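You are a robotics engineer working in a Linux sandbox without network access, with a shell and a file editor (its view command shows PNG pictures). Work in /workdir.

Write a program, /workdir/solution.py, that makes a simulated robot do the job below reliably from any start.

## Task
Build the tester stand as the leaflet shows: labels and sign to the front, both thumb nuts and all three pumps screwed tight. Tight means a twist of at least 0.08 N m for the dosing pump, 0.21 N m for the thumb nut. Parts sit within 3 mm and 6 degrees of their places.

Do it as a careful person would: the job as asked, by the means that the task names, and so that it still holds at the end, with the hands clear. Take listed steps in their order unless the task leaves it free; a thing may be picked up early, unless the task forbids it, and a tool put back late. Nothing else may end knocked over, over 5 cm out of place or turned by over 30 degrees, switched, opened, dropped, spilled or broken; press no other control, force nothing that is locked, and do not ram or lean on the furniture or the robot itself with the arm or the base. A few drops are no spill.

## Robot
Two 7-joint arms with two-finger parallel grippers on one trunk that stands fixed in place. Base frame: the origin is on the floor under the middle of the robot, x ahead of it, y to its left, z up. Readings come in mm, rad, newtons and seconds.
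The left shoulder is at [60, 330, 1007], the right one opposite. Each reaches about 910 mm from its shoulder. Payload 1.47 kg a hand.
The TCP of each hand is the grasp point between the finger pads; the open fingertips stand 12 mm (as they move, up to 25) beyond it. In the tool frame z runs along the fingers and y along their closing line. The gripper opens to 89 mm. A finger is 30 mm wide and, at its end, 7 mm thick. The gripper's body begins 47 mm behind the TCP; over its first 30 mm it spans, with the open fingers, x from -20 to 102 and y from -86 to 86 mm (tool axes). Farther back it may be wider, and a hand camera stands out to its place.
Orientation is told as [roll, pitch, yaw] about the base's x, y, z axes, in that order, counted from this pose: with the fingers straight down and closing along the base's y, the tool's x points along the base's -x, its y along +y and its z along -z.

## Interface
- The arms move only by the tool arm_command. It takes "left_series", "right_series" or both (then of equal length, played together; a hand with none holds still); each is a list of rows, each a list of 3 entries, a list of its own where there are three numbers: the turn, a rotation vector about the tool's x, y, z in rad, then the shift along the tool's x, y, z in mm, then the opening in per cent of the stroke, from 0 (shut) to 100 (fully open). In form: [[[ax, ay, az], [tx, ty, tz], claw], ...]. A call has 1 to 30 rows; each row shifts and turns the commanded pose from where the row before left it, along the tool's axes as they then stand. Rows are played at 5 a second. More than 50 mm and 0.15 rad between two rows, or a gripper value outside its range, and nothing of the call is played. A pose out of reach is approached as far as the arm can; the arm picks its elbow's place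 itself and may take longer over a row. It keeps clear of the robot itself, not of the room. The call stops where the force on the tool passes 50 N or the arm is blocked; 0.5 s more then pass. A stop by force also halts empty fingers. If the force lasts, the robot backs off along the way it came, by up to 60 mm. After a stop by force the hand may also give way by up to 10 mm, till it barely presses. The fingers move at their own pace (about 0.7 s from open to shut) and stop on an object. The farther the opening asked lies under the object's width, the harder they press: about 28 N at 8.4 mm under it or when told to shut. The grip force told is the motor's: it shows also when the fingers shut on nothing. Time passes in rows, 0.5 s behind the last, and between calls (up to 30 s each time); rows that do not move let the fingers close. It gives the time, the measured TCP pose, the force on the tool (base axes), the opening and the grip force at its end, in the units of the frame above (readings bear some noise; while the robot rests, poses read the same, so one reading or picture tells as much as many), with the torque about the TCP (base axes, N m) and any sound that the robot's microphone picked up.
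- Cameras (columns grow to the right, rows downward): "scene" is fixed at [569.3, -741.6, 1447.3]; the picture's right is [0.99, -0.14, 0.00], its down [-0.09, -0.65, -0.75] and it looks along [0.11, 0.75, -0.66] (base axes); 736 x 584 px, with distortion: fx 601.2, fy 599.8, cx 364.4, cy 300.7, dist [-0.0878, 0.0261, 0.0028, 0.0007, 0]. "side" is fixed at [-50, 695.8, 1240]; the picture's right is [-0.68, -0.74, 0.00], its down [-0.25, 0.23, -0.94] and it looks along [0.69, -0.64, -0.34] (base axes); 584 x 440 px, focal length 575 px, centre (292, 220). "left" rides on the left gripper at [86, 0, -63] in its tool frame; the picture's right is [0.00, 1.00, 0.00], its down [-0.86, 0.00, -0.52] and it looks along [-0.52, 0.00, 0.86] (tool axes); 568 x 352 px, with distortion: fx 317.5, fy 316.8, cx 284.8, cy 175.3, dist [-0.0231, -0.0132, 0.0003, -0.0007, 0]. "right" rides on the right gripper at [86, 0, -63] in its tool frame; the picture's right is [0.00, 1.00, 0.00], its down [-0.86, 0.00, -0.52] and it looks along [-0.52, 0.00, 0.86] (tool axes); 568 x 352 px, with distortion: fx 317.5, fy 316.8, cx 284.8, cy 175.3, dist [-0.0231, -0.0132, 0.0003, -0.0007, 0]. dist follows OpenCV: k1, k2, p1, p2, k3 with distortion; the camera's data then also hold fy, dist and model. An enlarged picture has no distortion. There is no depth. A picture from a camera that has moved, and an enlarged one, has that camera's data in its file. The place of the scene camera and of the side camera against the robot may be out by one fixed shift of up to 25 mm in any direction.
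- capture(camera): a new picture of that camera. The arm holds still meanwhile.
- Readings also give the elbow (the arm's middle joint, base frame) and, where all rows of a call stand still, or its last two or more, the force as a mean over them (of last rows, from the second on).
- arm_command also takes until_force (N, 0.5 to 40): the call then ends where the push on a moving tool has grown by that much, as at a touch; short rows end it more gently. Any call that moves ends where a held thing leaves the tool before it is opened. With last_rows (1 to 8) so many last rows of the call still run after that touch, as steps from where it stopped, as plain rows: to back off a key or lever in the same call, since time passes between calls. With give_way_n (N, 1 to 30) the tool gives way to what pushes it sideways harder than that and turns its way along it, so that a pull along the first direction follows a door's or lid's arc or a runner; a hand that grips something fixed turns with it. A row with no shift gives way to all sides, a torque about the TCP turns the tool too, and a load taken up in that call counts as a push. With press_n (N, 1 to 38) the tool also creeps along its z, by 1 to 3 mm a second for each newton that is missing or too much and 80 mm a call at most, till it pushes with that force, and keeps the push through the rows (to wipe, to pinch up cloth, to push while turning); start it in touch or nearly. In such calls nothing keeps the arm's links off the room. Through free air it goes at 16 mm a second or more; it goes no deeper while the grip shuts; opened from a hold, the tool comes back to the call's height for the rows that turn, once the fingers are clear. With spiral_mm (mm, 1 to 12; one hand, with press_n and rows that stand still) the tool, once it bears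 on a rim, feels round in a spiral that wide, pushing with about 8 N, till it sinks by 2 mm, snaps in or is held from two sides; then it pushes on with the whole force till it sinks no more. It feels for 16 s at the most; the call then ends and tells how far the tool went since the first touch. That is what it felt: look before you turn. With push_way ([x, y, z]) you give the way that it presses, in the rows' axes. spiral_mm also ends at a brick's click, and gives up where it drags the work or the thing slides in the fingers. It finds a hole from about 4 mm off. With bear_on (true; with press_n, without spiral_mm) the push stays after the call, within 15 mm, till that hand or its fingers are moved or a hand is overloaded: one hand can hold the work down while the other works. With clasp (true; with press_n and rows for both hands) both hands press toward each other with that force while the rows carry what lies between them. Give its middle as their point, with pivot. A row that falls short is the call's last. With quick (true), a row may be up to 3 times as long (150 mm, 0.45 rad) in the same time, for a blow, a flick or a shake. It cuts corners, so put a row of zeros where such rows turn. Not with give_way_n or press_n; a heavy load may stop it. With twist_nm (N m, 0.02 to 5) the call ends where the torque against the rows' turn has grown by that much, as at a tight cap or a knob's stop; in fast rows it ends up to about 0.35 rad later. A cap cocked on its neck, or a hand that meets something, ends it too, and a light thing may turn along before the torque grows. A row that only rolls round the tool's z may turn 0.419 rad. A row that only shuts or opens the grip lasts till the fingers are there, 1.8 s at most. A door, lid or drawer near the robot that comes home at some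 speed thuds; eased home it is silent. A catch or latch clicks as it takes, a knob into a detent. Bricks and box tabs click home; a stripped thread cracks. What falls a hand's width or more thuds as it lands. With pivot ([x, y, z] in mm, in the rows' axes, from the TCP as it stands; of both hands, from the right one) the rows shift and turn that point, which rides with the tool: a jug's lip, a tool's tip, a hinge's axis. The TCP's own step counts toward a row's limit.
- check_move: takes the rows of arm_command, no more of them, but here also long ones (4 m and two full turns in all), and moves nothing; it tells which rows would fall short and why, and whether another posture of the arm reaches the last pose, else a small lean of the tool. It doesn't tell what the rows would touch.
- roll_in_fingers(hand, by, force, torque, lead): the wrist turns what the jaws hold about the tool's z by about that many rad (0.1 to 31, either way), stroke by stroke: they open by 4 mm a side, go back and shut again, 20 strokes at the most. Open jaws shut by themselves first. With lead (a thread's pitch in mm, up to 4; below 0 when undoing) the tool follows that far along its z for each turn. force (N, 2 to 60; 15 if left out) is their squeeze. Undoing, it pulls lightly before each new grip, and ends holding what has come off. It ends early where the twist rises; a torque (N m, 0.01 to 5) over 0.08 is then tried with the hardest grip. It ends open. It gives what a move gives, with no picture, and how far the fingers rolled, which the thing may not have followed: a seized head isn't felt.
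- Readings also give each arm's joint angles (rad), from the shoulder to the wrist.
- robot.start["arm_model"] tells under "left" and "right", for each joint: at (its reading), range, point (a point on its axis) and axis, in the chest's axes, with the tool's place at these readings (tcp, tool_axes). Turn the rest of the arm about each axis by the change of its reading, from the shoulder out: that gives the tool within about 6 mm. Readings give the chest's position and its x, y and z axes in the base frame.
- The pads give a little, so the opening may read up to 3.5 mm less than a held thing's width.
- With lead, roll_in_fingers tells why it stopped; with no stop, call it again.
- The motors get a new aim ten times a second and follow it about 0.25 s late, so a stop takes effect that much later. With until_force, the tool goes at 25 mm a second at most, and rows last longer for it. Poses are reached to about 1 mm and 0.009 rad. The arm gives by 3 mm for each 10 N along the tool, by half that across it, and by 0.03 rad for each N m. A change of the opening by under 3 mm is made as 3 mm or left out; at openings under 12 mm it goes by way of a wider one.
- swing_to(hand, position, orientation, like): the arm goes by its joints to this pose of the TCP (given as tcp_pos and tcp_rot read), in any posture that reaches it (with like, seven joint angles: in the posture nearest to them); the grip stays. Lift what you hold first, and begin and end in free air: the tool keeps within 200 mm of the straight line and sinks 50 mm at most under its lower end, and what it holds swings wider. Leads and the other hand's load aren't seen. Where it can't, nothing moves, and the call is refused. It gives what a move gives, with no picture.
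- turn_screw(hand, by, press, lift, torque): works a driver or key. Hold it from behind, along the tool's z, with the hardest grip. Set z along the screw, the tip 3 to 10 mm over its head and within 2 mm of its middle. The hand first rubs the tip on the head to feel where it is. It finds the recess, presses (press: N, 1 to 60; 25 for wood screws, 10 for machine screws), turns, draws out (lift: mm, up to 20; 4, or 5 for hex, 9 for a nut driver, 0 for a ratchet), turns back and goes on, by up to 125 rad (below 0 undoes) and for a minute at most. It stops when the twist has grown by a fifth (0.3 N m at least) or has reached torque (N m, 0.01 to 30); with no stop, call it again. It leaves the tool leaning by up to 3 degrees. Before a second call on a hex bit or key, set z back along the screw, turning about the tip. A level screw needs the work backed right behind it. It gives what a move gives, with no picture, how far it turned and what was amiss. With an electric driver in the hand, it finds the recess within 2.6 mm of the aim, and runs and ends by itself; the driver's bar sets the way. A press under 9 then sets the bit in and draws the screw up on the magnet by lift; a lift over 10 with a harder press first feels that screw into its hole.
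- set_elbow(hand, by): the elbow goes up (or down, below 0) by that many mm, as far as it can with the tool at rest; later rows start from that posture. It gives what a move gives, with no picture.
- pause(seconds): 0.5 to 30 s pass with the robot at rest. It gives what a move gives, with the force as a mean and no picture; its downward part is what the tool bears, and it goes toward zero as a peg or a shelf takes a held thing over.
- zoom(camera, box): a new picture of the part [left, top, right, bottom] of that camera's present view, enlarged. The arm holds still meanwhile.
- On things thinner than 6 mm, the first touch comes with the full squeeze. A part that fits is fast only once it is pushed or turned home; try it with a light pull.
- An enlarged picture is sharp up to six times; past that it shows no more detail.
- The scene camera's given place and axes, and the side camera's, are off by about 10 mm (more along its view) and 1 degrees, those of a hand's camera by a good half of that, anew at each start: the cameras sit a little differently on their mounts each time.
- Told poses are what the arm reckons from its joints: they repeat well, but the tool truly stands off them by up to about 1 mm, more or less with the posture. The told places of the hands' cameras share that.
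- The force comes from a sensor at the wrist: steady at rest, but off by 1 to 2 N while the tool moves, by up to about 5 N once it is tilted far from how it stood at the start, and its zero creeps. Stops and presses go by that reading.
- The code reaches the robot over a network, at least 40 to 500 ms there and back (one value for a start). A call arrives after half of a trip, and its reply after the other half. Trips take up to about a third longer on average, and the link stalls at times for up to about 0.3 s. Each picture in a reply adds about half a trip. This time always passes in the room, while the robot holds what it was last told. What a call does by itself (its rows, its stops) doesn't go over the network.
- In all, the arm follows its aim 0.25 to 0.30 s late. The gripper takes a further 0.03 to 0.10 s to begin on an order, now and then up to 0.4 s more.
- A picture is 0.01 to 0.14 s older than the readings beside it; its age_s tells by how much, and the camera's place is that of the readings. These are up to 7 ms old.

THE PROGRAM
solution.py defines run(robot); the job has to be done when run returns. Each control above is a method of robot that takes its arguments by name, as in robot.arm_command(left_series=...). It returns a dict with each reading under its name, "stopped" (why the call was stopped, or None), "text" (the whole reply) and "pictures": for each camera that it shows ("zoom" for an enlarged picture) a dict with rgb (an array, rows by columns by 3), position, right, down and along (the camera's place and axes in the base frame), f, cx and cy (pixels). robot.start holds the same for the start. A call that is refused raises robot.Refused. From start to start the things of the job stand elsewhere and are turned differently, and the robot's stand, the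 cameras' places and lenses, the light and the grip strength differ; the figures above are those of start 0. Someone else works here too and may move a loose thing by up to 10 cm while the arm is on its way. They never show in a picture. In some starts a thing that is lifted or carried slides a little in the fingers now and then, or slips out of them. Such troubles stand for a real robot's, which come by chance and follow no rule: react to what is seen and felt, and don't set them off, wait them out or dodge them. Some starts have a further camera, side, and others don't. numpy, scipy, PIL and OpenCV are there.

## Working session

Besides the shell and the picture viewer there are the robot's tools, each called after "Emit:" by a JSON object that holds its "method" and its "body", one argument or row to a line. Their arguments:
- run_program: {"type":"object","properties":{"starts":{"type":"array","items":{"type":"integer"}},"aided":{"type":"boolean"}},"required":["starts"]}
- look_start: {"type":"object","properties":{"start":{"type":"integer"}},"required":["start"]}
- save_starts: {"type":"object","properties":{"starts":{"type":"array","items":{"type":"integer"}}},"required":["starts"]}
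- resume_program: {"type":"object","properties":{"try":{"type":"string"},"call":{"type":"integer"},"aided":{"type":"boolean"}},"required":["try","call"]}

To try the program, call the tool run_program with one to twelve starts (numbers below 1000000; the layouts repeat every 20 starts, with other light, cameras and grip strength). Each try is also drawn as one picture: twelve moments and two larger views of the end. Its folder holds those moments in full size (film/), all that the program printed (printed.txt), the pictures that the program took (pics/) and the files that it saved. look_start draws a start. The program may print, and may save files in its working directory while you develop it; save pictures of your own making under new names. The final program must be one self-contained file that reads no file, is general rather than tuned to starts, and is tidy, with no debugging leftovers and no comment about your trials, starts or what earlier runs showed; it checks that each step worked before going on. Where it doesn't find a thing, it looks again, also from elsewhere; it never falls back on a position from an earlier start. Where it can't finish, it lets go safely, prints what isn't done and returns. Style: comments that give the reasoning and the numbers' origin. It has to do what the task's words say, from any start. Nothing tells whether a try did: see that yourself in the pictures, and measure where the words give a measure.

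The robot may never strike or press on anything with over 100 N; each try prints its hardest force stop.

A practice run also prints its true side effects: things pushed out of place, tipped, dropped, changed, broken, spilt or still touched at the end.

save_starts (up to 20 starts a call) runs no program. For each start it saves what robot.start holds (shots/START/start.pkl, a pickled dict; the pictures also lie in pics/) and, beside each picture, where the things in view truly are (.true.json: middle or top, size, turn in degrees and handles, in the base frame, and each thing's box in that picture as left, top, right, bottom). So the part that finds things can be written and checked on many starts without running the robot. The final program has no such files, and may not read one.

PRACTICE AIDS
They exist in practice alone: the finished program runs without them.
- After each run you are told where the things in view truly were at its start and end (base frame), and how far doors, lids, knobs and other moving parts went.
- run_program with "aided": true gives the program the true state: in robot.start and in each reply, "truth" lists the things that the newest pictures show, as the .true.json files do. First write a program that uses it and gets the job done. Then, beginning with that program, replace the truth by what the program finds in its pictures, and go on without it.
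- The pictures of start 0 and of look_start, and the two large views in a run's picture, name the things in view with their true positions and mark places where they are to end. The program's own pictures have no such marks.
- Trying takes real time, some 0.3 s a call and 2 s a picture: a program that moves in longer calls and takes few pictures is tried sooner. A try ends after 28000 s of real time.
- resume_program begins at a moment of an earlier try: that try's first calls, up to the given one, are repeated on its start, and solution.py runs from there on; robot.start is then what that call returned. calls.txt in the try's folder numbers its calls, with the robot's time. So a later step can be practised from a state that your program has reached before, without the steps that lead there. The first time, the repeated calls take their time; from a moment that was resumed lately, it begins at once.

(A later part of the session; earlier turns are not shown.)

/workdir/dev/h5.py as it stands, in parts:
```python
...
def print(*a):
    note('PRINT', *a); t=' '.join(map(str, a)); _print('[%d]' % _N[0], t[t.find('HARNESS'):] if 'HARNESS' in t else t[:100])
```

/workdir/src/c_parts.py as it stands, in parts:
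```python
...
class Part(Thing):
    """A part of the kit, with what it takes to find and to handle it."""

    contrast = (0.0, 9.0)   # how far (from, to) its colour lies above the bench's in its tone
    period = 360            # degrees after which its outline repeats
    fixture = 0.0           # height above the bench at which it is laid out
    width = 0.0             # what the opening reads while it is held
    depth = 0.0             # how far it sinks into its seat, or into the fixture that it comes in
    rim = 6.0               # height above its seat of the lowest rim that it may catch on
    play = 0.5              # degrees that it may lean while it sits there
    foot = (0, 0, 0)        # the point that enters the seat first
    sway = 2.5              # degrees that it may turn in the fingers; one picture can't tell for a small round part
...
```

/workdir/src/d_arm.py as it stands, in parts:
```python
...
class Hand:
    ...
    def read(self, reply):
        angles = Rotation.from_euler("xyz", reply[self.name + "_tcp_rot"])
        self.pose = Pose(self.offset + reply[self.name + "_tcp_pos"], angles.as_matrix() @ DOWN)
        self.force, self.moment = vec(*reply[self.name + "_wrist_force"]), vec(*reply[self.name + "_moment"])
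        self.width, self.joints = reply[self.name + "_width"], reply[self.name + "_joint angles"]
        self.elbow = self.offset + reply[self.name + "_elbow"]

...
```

```bash
cd /workdir && cat src/b_vision.py; awk 'length>125 && !/^ *note\(/ {print FILENAME":"FNR": "length}' src/*.py | wc -l; awk 'length>120 && !/^ *note\(/' src/*.py | wc -l; python3 -m pyflakes --version; python3 -m pylint --version
```

```text
# --------------------------------------------------------------------------------------------
# Pictures and solids
# --------------------------------------------------------------------------------------------

class Shot:
    """One picture of a hand camera, with the tool's pose and the opening when it was taken."""

    def __init__(self, picture, hand):
        self.hand, self.tool, self.width = hand, hand.pose, hand.width
        self.rgb = picture["rgb"].astype(np.float32)
        self.size = vec(self.rgb.shape[1], self.rgb.shape[0])
        self.focal = vec(picture["f"], picture.get("fy", picture["f"]))
        self.centre = vec(picture["cx"], picture["cy"])
        self.dist = np.array(picture.get("dist", np.zeros(5)), float)

    @property
    def camera(self):
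        return self.tool @ self.hand.mount

    def pixels(self, points):
        """Pixels of points given in the camera's frame."""
        k1, k2, p1, p2, k3 = self.dist
        depth = np.maximum(points[..., 2], 1.0)
        x, y = points[..., 0] / depth, points[..., 1] / depth
        r2 = np.minimum(x * x + y * y, 1.5)      # the lens polynomial folds over far outside the picture
        k = 1 + r2 * (k1 + r2 * (k2 + r2 * k3))
        bent = [x * k + 2 * p1 * x * y + p2 * (r2 + 2 * x * x), y * k + p1 * (r2 + 2 * y * y) + 2 * p2 * x * y]
        return np.stack(bent, -1) * self.focal + self.centre

    def project(self, points):
        return self.pixels(self.camera.inv(points))

    def within(self, uv, margin=2):
        return ((uv >= margin) & (uv <= self.size - 1 - margin)).all(-1)

    def rays(self, uv):
        """Unit directions (base frame) through pixels."""
        uv = np.asarray(uv, float)
        ray = np.concatenate([(uv - self.centre) / self.focal, np.ones(uv.shape[:-1] + (1,))], -1)
        for _ in range(3):
            ray[..., :2] += (uv - self.pixels(ray)) / self.focal
        return unit(ray @ self.camera.R.T)

    def on_level(self, uv, z):
        """Where the rays through pixels meet the height z."""
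        ray, eye = self.rays(uv), self.camera.p
        return eye + ray * ((z - eye[2]) / np.minimum(ray[..., 2:], -1e-3))


def sample(image, uv):
    """Bilinear values of an image at an array of pixels of any shape."""
    flat = uv.reshape(-1, 2).astype(np.float32)
    padded = np.zeros((-(-max(len(flat), 1) // 1000) * 1000, 2), np.float32)
    padded[:len(flat)] = flat
    out = cv2.remap(image, padded.reshape(-1, 1000, 2), None, cv2.INTER_LINEAR, borderMode=cv2.BORDER_REPLICATE)
    return out.reshape((-1,) + image.shape[2:])[:len(flat)].reshape(uv.shape[:-1] + image.shape[2:])


class Box:
    """A block along its model's axes. `own` is 1 where it has the model's colour, 0 for a label."""

    def __init__(self, xs, ys, zs, rounding=0.0, own=1, drawn=True):
        self.lo, self.hi = np.sort(np.array([xs, ys, zs], float), axis=1).T
        self.rounding, self.own, self.drawn = rounding, own, drawn

    def hit(self, eye, rays):
        """Distance along each ray (inf for a miss), and the upward part of the face that it meets."""
        rays = np.where(np.abs(rays) < 1e-9, 1e-9, rays)
        a, b = (self.lo - eye) / rays, (self.hi - eye) / rays
        near = np.minimum(a, b)
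        t = near.max(1)
        met = (t < np.maximum(a, b).min(1)) & (t > 0)
        return np.where(met, t, np.inf), (near.argmax(1) == 2) * -np.sign(rays[:, 2])

    def distance(self, points):
        d = np.maximum(self.lo - points, points - self.hi)
        return np.linalg.norm(np.maximum(d, 0), axis=-1) + np.minimum(d.max(-1), 0)

    def edges(self, eye, step):
        """Points on the sharp edges, their tangents, and where the rounded edges appear from the eye."""
        out, r = [], self.rounding
        for along in range(3):
            i, j = (along + 1) % 3, (along + 2) % 3
            length = self.hi[along] - self.lo[along] - 2 * r - 2
            if length < 1:
                continue
            n = max(1, round(length / step))
            for si in (-1, 1):
                for sj in (-1, 1):
                    p = np.zeros((n, 3))
                    p[:, along] = self.lo[along] + r + 1 + (np.arange(n) + 0.5) / n * length
                    p[:, i], p[:, j] = (self.hi if si > 0 else self.lo)[i], (self.hi if sj > 0 else self.lo)[j]
                    faces = int(si * (eye[i] - p[0, i]) > 0) + int(sj * (eye[j] - p[0, j]) > 0)
                    if faces == 0:
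                        continue
                    tangent, corner = np.eye(3)[along], si * np.eye(3)[i] + sj * np.eye(3)[j]
                    way = unit(corner if faces == 2 else np.cross(tangent, eye - p[0]))
                    out.append((p, np.tile(tangent, (n, 1)), p + r * (way * np.sign(way @ corner) - corner)))
        return out


class Rod:
    """A cylinder along its model's z. A hole or a mouth is a very flat one with own = 0."""

    def __init__(self, x, y, radius, zs, rounding=0.0, own=1, drawn=True):
        self.mid, self.radius, self.zs = vec(x, y, 0), radius, zs
        self.lo, self.hi = vec(x - radius, y - radius, zs[0]), vec(x + radius, y + radius, zs[1])
        self.rounding, self.own, self.drawn = rounding, own, drawn

    def hit(self, eye, rays):
        o, flat = (eye - self.mid)[:2], rays[:, :2]
        a, b = (flat * flat).sum(1) + 1e-12, flat @ o
        square = b * b - a * (o @ o - self.radius ** 2)
        root = np.sqrt(np.maximum(square, 0))
        rise = np.where(np.abs(rays[:, 2]) < 1e-9, 1e-9, rays[:, 2])
        za, zb = (self.zs[0] - eye[2]) / rise, (self.zs[1] - eye[2]) / rise
        side, cap = (-b - root) / a, np.minimum(za, zb)
        t = np.maximum(side, cap)
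        met = (square > 0) & (t < np.minimum((root - b) / a, np.maximum(za, zb))) & (t > 0)
        return np.where(met, t, np.inf), (cap > side) * -np.sign(rise)

    def distance(self, points):
        d = np.stack([np.linalg.norm((points - self.mid)[..., :2], axis=-1) - self.radius,
                      np.maximum(self.zs[0] - points[..., 2], points[..., 2] - self.zs[1])], -1)
        return np.linalg.norm(np.maximum(d, 0), axis=-1) + np.minimum(d.max(-1), 0)

    def edges(self, eye, step):
        out, r = [], self.rounding
        angles = np.linspace(0, 2 * np.pi, max(20, int(2 * np.pi * self.radius / step)), endpoint=False)
        radial = np.stack([np.cos(angles), np.sin(angles), 0 * angles], 1)
        tangent = np.cross(EZ, radial)
        height = self.zs[1] - self.zs[0]
        for z, sign in ((self.zs[1], 1), (self.zs[0], -1))[:2 if height > 1 else 1]:
            p = self.mid + radial * self.radius + EZ * z
            corner = radial + sign * EZ
            both = (((eye - p) * radial).sum(1) > 0) & (sign * (eye[2] - z) > 0)
            way = unit(np.where(both[:, None], corner, np.cross(tangent, eye - p)))
            out.append((p, tangent, p + r * (way * np.sign((way * corner).sum(1))[:, None] - corner)))
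        o = (eye - self.mid)[:2]
        if np.linalg.norm(o) > self.radius + 1 and height > 2 * r + 3:
            n = max(2, round(height / step))
            zs = self.zs[0] + r + 1 + (np.arange(n) + 0.5) / n * (height - 2 * r - 2)
            for sign in (-1, 1):
                a = math.atan2(o[1], o[0]) + sign * math.acos(self.radius / np.linalg.norm(o))
                p = self.mid + self.radius * vec(math.cos(a), math.sin(a), 0) + zs[:, None] * EZ
                out.append((p, np.tile(EZ, (n, 1)), p))
        return out


class Thing:
    """A model (solids, and a tone that is high on its colour) at a pose.

    The pose is in the robot's frame, or in that of its `holder`: a hand, or the stand's base. With
    `creases` the edges between its own faces count too: light comes from above, so tops are brighter.
    """

    shiny = False

    def __init__(self, name, solids, tone=None, pose=None, step=3.0, creases=False, holder=None):
        self.name, self.solids, self.tone, self.pose = name, solids, tone, pose
        self.bulk = solids      # what is in the way of rays and fingers, where that is less than its outline holds
        self.step, self.creases, self.holder = step, creases, holder
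        self.lo = np.min([s.lo for s in solids], 0)
        self.hi = np.max([s.hi for s in solids], 0)
        self.middle = (self.lo + self.hi) / 2
        self.corners = self.middle + (self.hi - self.lo) / 2 * grid(*[(1, 1)] * 3)

    def place(self, shot=None):
        """The pose in the robot's frame, now or when the shot was taken."""
        if self.holder is None:
            return self.pose
        return (shot.tool if shot is not None and shot.hand is self.holder else self.holder.pose) @ self.pose

    def glare(self, rgb):
        """From 0 to 1, how far the light has bleached it, if it is of metal."""
        return self.shiny * np.clip((rgb[..., :2].min(-1) - 215) / 35, 0, 1)

    def shade(self, rgb):
        """What is higher inside the thing than outside at its edges."""
        return self.tone(rgb) + self.glare(rgb)

    def hit(self, eye, rays):
        """Distance, upward part and `own` of what rays in the model's frame meet first."""
        t, up, own = np.full(len(rays), np.inf), np.zeros(len(rays)), np.zeros(len(rays))
        for solid in self.bulk:
            ts, ups = solid.hit(eye, rays)
            nearer = ts < t
            t[nearer], up[nearer], own[nearer] = ts[nearer], ups[nearer], solid.own
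        return t, up, own

    def distance(self, points):
        local = self.place().inv(points)
        return np.min([s.distance(local) for s in self.bulk], 0)


def hidden(shot, points, others):
    """Which points (base frame) lie behind one of the other things in this shot."""
    out = np.zeros(len(points), bool)
    for other in others:
        back = other.place(shot).inv
        eye = back(shot.camera.p)
        way = back(points) - eye
        near = np.isfinite(Box(*zip(other.lo, other.hi)).hit(eye, unit(way))[0]) | \
            ((eye > other.lo) & (eye < other.hi)).all()
        if near.any():
            out[near] |= other.hit(eye, unit(way[near]))[0] < np.linalg.norm(way[near], axis=1) - 1.0
    return out


# --------------------------------------------------------------------------------------------
# Fitting models to the edges in pictures
# --------------------------------------------------------------------------------------------

def brightness(rgb):
    return rgb.mean(-1)


class Outline:
    """The edges that a thing should show in a shot: model points, and image normals to the duller side."""

    def __init__(self, shot, thing, others, creases=True):
        self.shot, self.thing = shot, thing
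        place = thing.place(shot)
        eye = place.inv(shot.camera.p)
        pieces = [e for s in thing.solids if s.drawn for e in s.edges(eye, thing.step)]
        sharp, tangent, points = (np.concatenate(a) for a in zip(*pieces))
        reach = np.linalg.norm(sharp - eye, axis=1)
        across = unit(np.cross(tangent, sharp - eye))
        # Two rays, a hair to either side of each edge, tell whether it shows and which side is which.
        (ta, upa, owna), (tb, upb, ownb) = (thing.hit(eye, unit(sharp + s * 0.15 * across - eye)) for s in (1, -1))
        shows = np.abs(np.minimum(ta, tb) - reach) < 2.0
        side = owna - ownb
        self.crease = side == 0
        if creases and thing.creases:
            higher = np.where(np.isfinite(ta + tb) & (upa > 0), np.clip(np.minimum(tb, 1e6) - np.minimum(ta, 1e6), -9, 9), 0)
            side = np.where(self.crease, np.where(upa != upb, np.sign(upa - upb), np.fix(higher / 4)), side)
        across = across * -np.sign(side)[:, None]
        uv = shot.project(place(points))
        along = shot.project(place(points + 0.5 * tangent)) - uv
        normal = unit(along[:, ::-1] * vec(1, -1))
        normal *= np.sign(((shot.project(place(points + across)) - uv) * normal).sum(1))[:, None]
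        keep = shows & (side != 0) & shot.within(uv, 4) & (shot.camera.inv(place(points))[:, 2] > 25)
        # Nor does an edge show behind another thing, or in front of one of the same colour.
        alike = [other for other in others if other.tone is thing.tone]
        for beside, beyond, things in ((-1.5, -2, others), (1.5, -2, others), (1.5, 400, alike)):
            if keep.any():
                probes = points[keep] + beside * across[keep]
                keep[keep] = ~hidden(shot, place(probes + beyond * unit(probes - eye)), things)
        self.points, self.normal, self.crease = points[keep], normal[keep], self.crease[keep]
        self.scale = shot.focal[0] / reach[keep]        # px to a mm

    def pixels(self):
        return self.shot.project(self.thing.place(self.shot)(self.points))

    def slopes(self, uv, reach):
        """Offsets (px) along each normal, and how steeply the colour changes there in the expected way."""
        offsets = np.arange(-reach - 2.5, reach + 2.6, 0.5)
        lines = uv[:, None] + offsets[:, None] * self.normal[:, None]
        sideways = (self.normal[:, ::-1] * vec(1, -1))[:, None]
        colour = sum(sample(self.shot.rgb, lines + s * sideways) for s in (-1.2, 0, 1.2)) / 3
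        tone = np.where(self.crease[:, None], brightness(colour), self.thing.shade(colour))

        def slope(a):
            return (a[:, :-4] + a[:, 1:-3] - a[:, 3:-1] - a[:, 4:]) / 3

        return offsets[2:-2], np.linalg.norm(slope(colour), axis=-1) * (slope(tone) > 0)

    def match(self, reach):
        """Find each edge in the picture within `reach` px; strong and near ones are preferred."""
        uv = self.pixels()
        offsets, slope = self.slopes(uv, reach)
        left, mid, right = slope[:, :-2], slope[:, 1:-1], slope[:, 2:]
        peak = (mid >= left) & (mid > right) & (mid > 3.0)        # 3 grey levels a pixel is above the grain
        score = peak * np.minimum(mid, 40) * np.exp(-0.7 * (offsets[1:-1] / reach) ** 2)
        rows, best = np.arange(len(uv)), score.argmax(1)
        a, b, c = left[rows, best], mid[rows, best], right[rows, best]
        shift = offsets[1:-1][best] + 0.25 * (a - c) / np.minimum(a - 2 * b + c, -1e-6)
        self.weight = (score[rows, best] > 0) * np.minimum(b / 12, 1.0)
        self.found = uv + self.normal * np.where(self.weight > 0, shift, 0)[:, None]

    def misfit(self):
        return ((self.pixels() - self.found) * self.normal).sum(1)


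def jaws(hand, width):
    return Thing("fingers", finger_solids(width), dark, Pose(), 2.0, holder=hand)


def fingers(shot):
    """The jaws as they stood in a shot."""
    return jaws(shot.hand, shot.width)


class Free:
    """A pose that a fit may change: obj.attr, with a standard deviation (mm, degrees) for each freedom."""

    def __init__(self, obj, attr, spread):
        self.obj, self.attr, self.first = obj, attr, getattr(obj, attr)
        self.spread = np.r_[spread[:3], np.radians(spread[3:])]
        self.axes = np.flatnonzero(self.spread)
        self.values = np.zeros(len(self.axes))

    def set(self, values):
        self.values, d = values, np.zeros(6)
        d[self.axes] = values * self.spread[self.axes]
        setattr(self.obj, self.attr, self.first.nudged(d))


def solve(outlines, frees, cuts):
    """Gauss-Newton steps that move the free poses onto matched edges; misfits over `cut` px are ignored."""
    def misfits():
        return np.concatenate([o.misfit() for o in outlines])

    trust = np.concatenate([o.weight for o in outlines])
    for cut in cuts:
        error, columns = misfits(), []
        for free in frees:
            values = free.values
            for probe in np.eye(len(values)) * 0.01:
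                free.set(values + probe)
                columns.append((misfits() - error) / 0.01)
            free.set(values)
        jacobian, x = np.array(columns).T, np.concatenate([f.values for f in frees])
        # Neighbouring edge points err alike, so each counts as if it were good to 1.5 px only.
        weight = trust * np.clip(1 - (error / cut) ** 2, 0, 1) ** 2 / 1.5 ** 2
        x = x - np.linalg.solve(jacobian.T @ (jacobian * weight[:, None]) + np.eye(len(x)),
                                jacobian.T @ (weight * error) + x)
        for free, values in zip(frees, np.split(x, np.cumsum([len(f.axes) for f in frees]))):
            free.set(values)


def outlines_of(pairs, others, creases=True):
    out = []
    for shot, thing in pairs:
        around = [o for o in others if o is not thing] + ([] if thing.name == "fingers" else [fingers(shot)])
        around += [jaws(h, h.width) for h in {o.holder for o in others} - {None, shot.hand} if not isinstance(h, Thing)]
        out.append(Outline(shot, thing, around, creases))
    return [o for o in out if len(o.points)]


def fit(pairs, frees, others, reaches):
    """Match and solve in turn for pairs of (shot, thing), with search widths (px) from coarse to fine."""
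    outlines = []
    for reach in reaches:
        outlines = outlines_of(pairs, others, creases=reach <= 3)
        if not outlines:
            break
        for outline in outlines:
            outline.match(reach)
        solve(outlines, frees, [1.6 * reach, 0.8 * reach])
    return outlines


def grid(*spans):
    """All combinations of (half width, step) ranges, as rows."""
    axes = [np.arange(-round(half / step), round(half / step) + 1) * step for half, step in spans]
    return np.stack(np.meshgrid(*axes, indexing="ij"), -1).reshape(-1, len(spans))


def search(shots, thing, poses, shifts, others, blur=1.3):
    """Put the thing at the best of all poses x shifts, judged by the edges that it would have there.

    The pictures are blurred by about half a step of the shifts, so that no edge falls between two.
    """
    best, best_pose = -1.0, poses[0]
    slopes = {}
    for shot in shots:
        smooth = cv2.GaussianBlur(shot.rgb, (0, 0), blur)
        layers = np.dstack([smooth, thing.shade(smooth)]).astype(np.float32) * blur
        slopes[shot] = np.gradient(layers, axis=1), np.gradient(layers, axis=0)
    for pose in poses:
        thing.pose, total, count = pose, np.zeros(len(shifts)), 10
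        for o in outlines_of([(s, thing) for s in shots], others, creases=False):
            pick = slice(None, None, len(o.points) // 150 + 1)
            place, normal = thing.place(o.shot), o.normal[pick]
            uv = o.shot.project(place(o.points[pick]) + (shifts @ (place.R @ pose.R.T).T)[:, None])
            slope = sum(sample(slopes[o.shot][k], uv) * normal[:, k, None] for k in (0, 1))
            strength = np.minimum(np.linalg.norm(slope[..., :3], axis=-1) / 16, 1) * (slope[..., 3] < 0)
            total, count = total + (strength * o.shot.within(uv)).sum(1), count + len(normal)
        if total.max() / count > best:
            best, best_pose = total.max() / count, pose.shifted(shifts[total.argmax()])
    thing.pose = best_pose
    return best


def agreement(outlines):
    """The share of the expected edge points that were found where the model has them, to 1.3 px or 0.5 mm."""
    good = [(o.weight > 0) & (np.abs(o.misfit()) < np.maximum(1.3, 0.5 * o.scale)) for o in outlines]
    return float(np.concatenate(good).mean()) if sum(map(len, good)) >= 15 else 0.0
16
42
python3.13: No module named pyflakes
python3.13: No module named pylint
```

```bash
cd /workdir && awk 'length>120 && !/^ *note\(/ {print FILENAME":"FNR":"length": "$0}' src/*.py | sed 's/  */ /g' | cut -c1-220; cat src/*.py | grep -vP '^\s*note\(' > /tmp/clean.py; python3 - <<'E'
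import ast,collections,re
s=open('/tmp/clean.py').read(); t=ast.parse(s)
words=collections.Counter(re.findall(r'[A-Za-z_]\w*',re.sub(r'#.*','',s)))
for n in ast.walk(t):
    if isinstance(n,(ast.FunctionDef,ast.ClassDef)) and words[n.name]<2: print('unused def',n.name)
    if isinstance(n,ast.FunctionDef):
        st={x.id for x in ast.walk(n) if isinstance(x,ast.Name) and isinstance(x.ctx,ast.Store)}|{a.arg for a in n.args.args}
        ld={x.id for x in ast.walk(n) if isinstance(x,ast.Name) and isinstance(x.ctx,ast.Load)}
        for v in st-ld-{'_','self'}: print('unused var',n.name,v)
stores={x.attr for x in ast.walk(t) if isinstance(x,ast.Attribute) and isinstance(x.ctx,ast.Store)}
loads={x.attr for x in ast.walk(t) if isinstance(x,ast.Attribute) and isinstance(x.ctx,ast.Load)}
print('attrs',stores-loads)
for n in t.body+[m for c in t.body if isinstance(c,ast.ClassDef) for m in c.body]:
    if isinstance(n,(ast.Assign,ast.AnnAssign)):
        for x in ast.walk(n):
            if isinstance(x,ast.Name) and isinstance(x.ctx,ast.Store) and words[x.id]<2: print('unused const',x.id)
for a in ('pitch','force','contrast','refit','snug','enough'): print(a,words[a])
E
```

```text
src/b_vision.py:237:125: higher = np.where(np.isfinite(ta + tb) & (upa > 0), np.clip(np.minimum(tb, 1e6) - np.minimum(ta, 1e6), -9, 9), 0)
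src/c_parts.py:248:123: return self.grip((np.sign(lean) * (15 * math.cos(math.radians(lean)) - short), 0, height + dip(lean)), 0, lean)
src/c_parts.py:250:134: grips = [end @ leaning(lean, short) for lean in (0, -15, 15, -30, 30, -55) for end, short in ((Pose(), 6), (self.flipped, 2))]
src/c_parts.py:254:130: grips += [self.grip((-short * np.sign(lean), 0, 11), 0, lean) for short in (2.5, 4, 5.3) for lean in (112, 102, -100, 90)]
src/c_parts.py:283:122: for lean in (45, -45, 55, -55, 35, 70, -70, 90, -90, -115, 0, -20, 20) for yaw in np.arange(0, 360, 7.5)]
src/d_arm.py:92:122: about, axis = pose(self.foot() if about is None else about), unit(np.cross(pose(-WRIST * EZ) - self.shoulder, EZ))
src/d_arm.py:189:122: return self.play([self.pose @ Pose(R=rz(degrees * k / n)) for k in [0] * wait + [*range(1, n + 1), n]], **options)
src/e_find.py:150:123: return cv2.drawContours(mask, cv2.findContours(mask, cv2.RETR_EXTERNAL, cv2.CHAIN_APPROX_SIMPLE)[0], -1, 1, cv2.FILLED)
src/e_find.py:176:121: """For each pixel, how far (mm, 15 at most) it lies outside the part's colour; 2 at most where that may be hidden."""
src/e_find.py:200:122: costs = np.maximum(bench - cloud[..., 2], 0) + sum(sample(m, shot.project(cloud)) for shot, m in zip(shots, maps))
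src/e_find.py:275:122: if best_pose is not None and not part.period: # a round part's turn isn't seen: level its y, where it is gripped
src/e_find.py:316:121: frees += [Free(shot, "tool", (0.5, 0.5, 0.5, 0.1, 0.1, 0.1)) for shot in shots] # the arm's error in each posture
src/e_find.py:327:126: patch, sides = mid + 0.7 * half * grid((0, 1), (1, 0.25), (1, 0.25)), [bottle.pose @ Pose(R=rz(90 * k)) for k in range(4)]
src/e_find.py:330:127: above, around = above_bench(shot, bottle.tone, others, bench), [o for o in others if o is not bottle] + [fingers(shot)]
src/f_scene.py:56:130: room = [Box((FRONT - 20, 1500), (-1000, 1000), (self.bench - 40, self.bench)), Box((890, 1500), (-1000, 1000), (0, 1500))]
src/f_scene.py:57:121: things = [t for t in self.things() if t.holder is not hand and t is not but] + [Thing("room", room, pose=Pose())]
src/f_scene.py:63:124: Thing("other arm", [Rod(0, 0, 75, (0, np.linalg.norm(forearm) + 50))], pose=Pose(other.elbow, axes))]
src/f_scene.py:88:122: """Its length. With a load that counts the more, the farther this would fall and the nearer the edge it is."""
src/f_scene.py:101:125: if hand.load and not rise: # away from the edge first, or low along the lane and up only before the goal
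src/f_scene.py:104:123: ways += [(first.up(-h), before.up(-h), before, goal) for h in np.arange(top - start.p[2], 20, -25)]
src/f_scene.py:158:139: hands = sorted((h for h in self.hands if not h.load), key=lambda h: np.linalg.norm(h.shoulder - target) + 150 * (h in self.parked))
src/f_scene.py:202:128: hand.move(hand.pose.shifted(vec(-60, 0, 60)), hand.viewpoint(vec(640, 290 * side, BENCH + 50), 100 * side, 25, 330))
src/f_scene.py:226:126: Thing("holder", [Box((-12, 12), (-90, 90), (-6, 22)), Box((-12, 12), (-100, 100), (-6, 0))], pose=self.sign.pose),
src/f_scene.py:230:125: """Find a part anew, however it lies: round its last place, along the whole bench, then all that from other sides."""
src/g_job.py:50:128: """The next move on the shortest way to one of the goals: a hand, a grip, and the goal or a spot on the way; or None."""
src/g_job.py:53:130: usual, odd = ([(hand, grip) for grip in grips for hand in hands if part.failures[hand, grip] < 2] for grips in part.holds)
src/g_job.py:78:131: """Bring shut fingers over a point from which one of these ways is free. Gives the hand, its pose at the point, the way."""
src/g_job.py:99:132: return (centre + way)[0] > FRONT + 45 and gaps(body + 2 * EZ + np.linspace(0.2, 1, 9)[:, None, None] * way).min() > -0.5
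src/g_job.py:137:122: """Get the part into a hand that can take it to a seat, setting it down on the way if need be. Gives that seat."""
src/g_job.py:143:121: if move is None and part.holder in self.hands: # it can't be put down either, so it has to go in leaning
src/g_job.py:197:127: return agreement(fit([(shot, thing) for shot in shots for thing in self.stand()], frees, self.things(), (4, 2, 2)))
src/g_job.py:201:129: shots = [shot for shot in shots if in_view(shot, self.base, [])[1].mean() > 0.05] # a leaning hand may look past it
src/g_job.py:246:124: if np.linalg.norm(kept(part.corners) - held(part.corners), axis=1).max() > 12: # the way has to be planned anew
src/g_job.py:293:121: if part.holder in self.hands and part.misses % 3 == 2: # a new grip may do what this one has twice failed in
src/g_job.py:372:121: """Take a part that sits on its thread along its axis, the last joint as near under `roll` as the part allows."""
src/g_job.py:487:121: part.holder, part.pose, part.lost = None, part.place(), True # it can't be on its thread: look how it lies
src/g_job.py:566:124: """Find the sign anew. If it has come down on its edge, it is too tall for the views that are aimed at the bench."""
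src/g_job.py:567:128: below, top = Pose((*sign.place().p[:2], self.bench + FLOOR)), Pose((0, 0, 140)) # the stand may hide all but its top
src/g_job.py:569:122: shots, others = [shot for yaw in (25, -25) for shot in self.view(below(sign.middle), yaw, 60, 330)], self.things()
src/g_job.py:572:125: if not recognised(shots, sign, others, self.bench, refine(shots, sign, others, (4, 4, 4, 3, 3, 3), (8, 5, 3, 2, 2))):
src/g_job.py:574:123: if sign.pose.R[0, 0] < 0: # its outline is the same from behind, but it doesn't turn round in so short a fall
src/g_job.py:622:126: print("Given up: %s. Not done: %s." % (trouble, ", ".join(step[0].name for step in steps) if steps else "every step"))
unused def __matmul__
unused def __call__
unused def __repr__
unused def on_level
attrs {'force'}
pitch 4
force 6
contrast 10
refit 5
snug 4
enough 5
```

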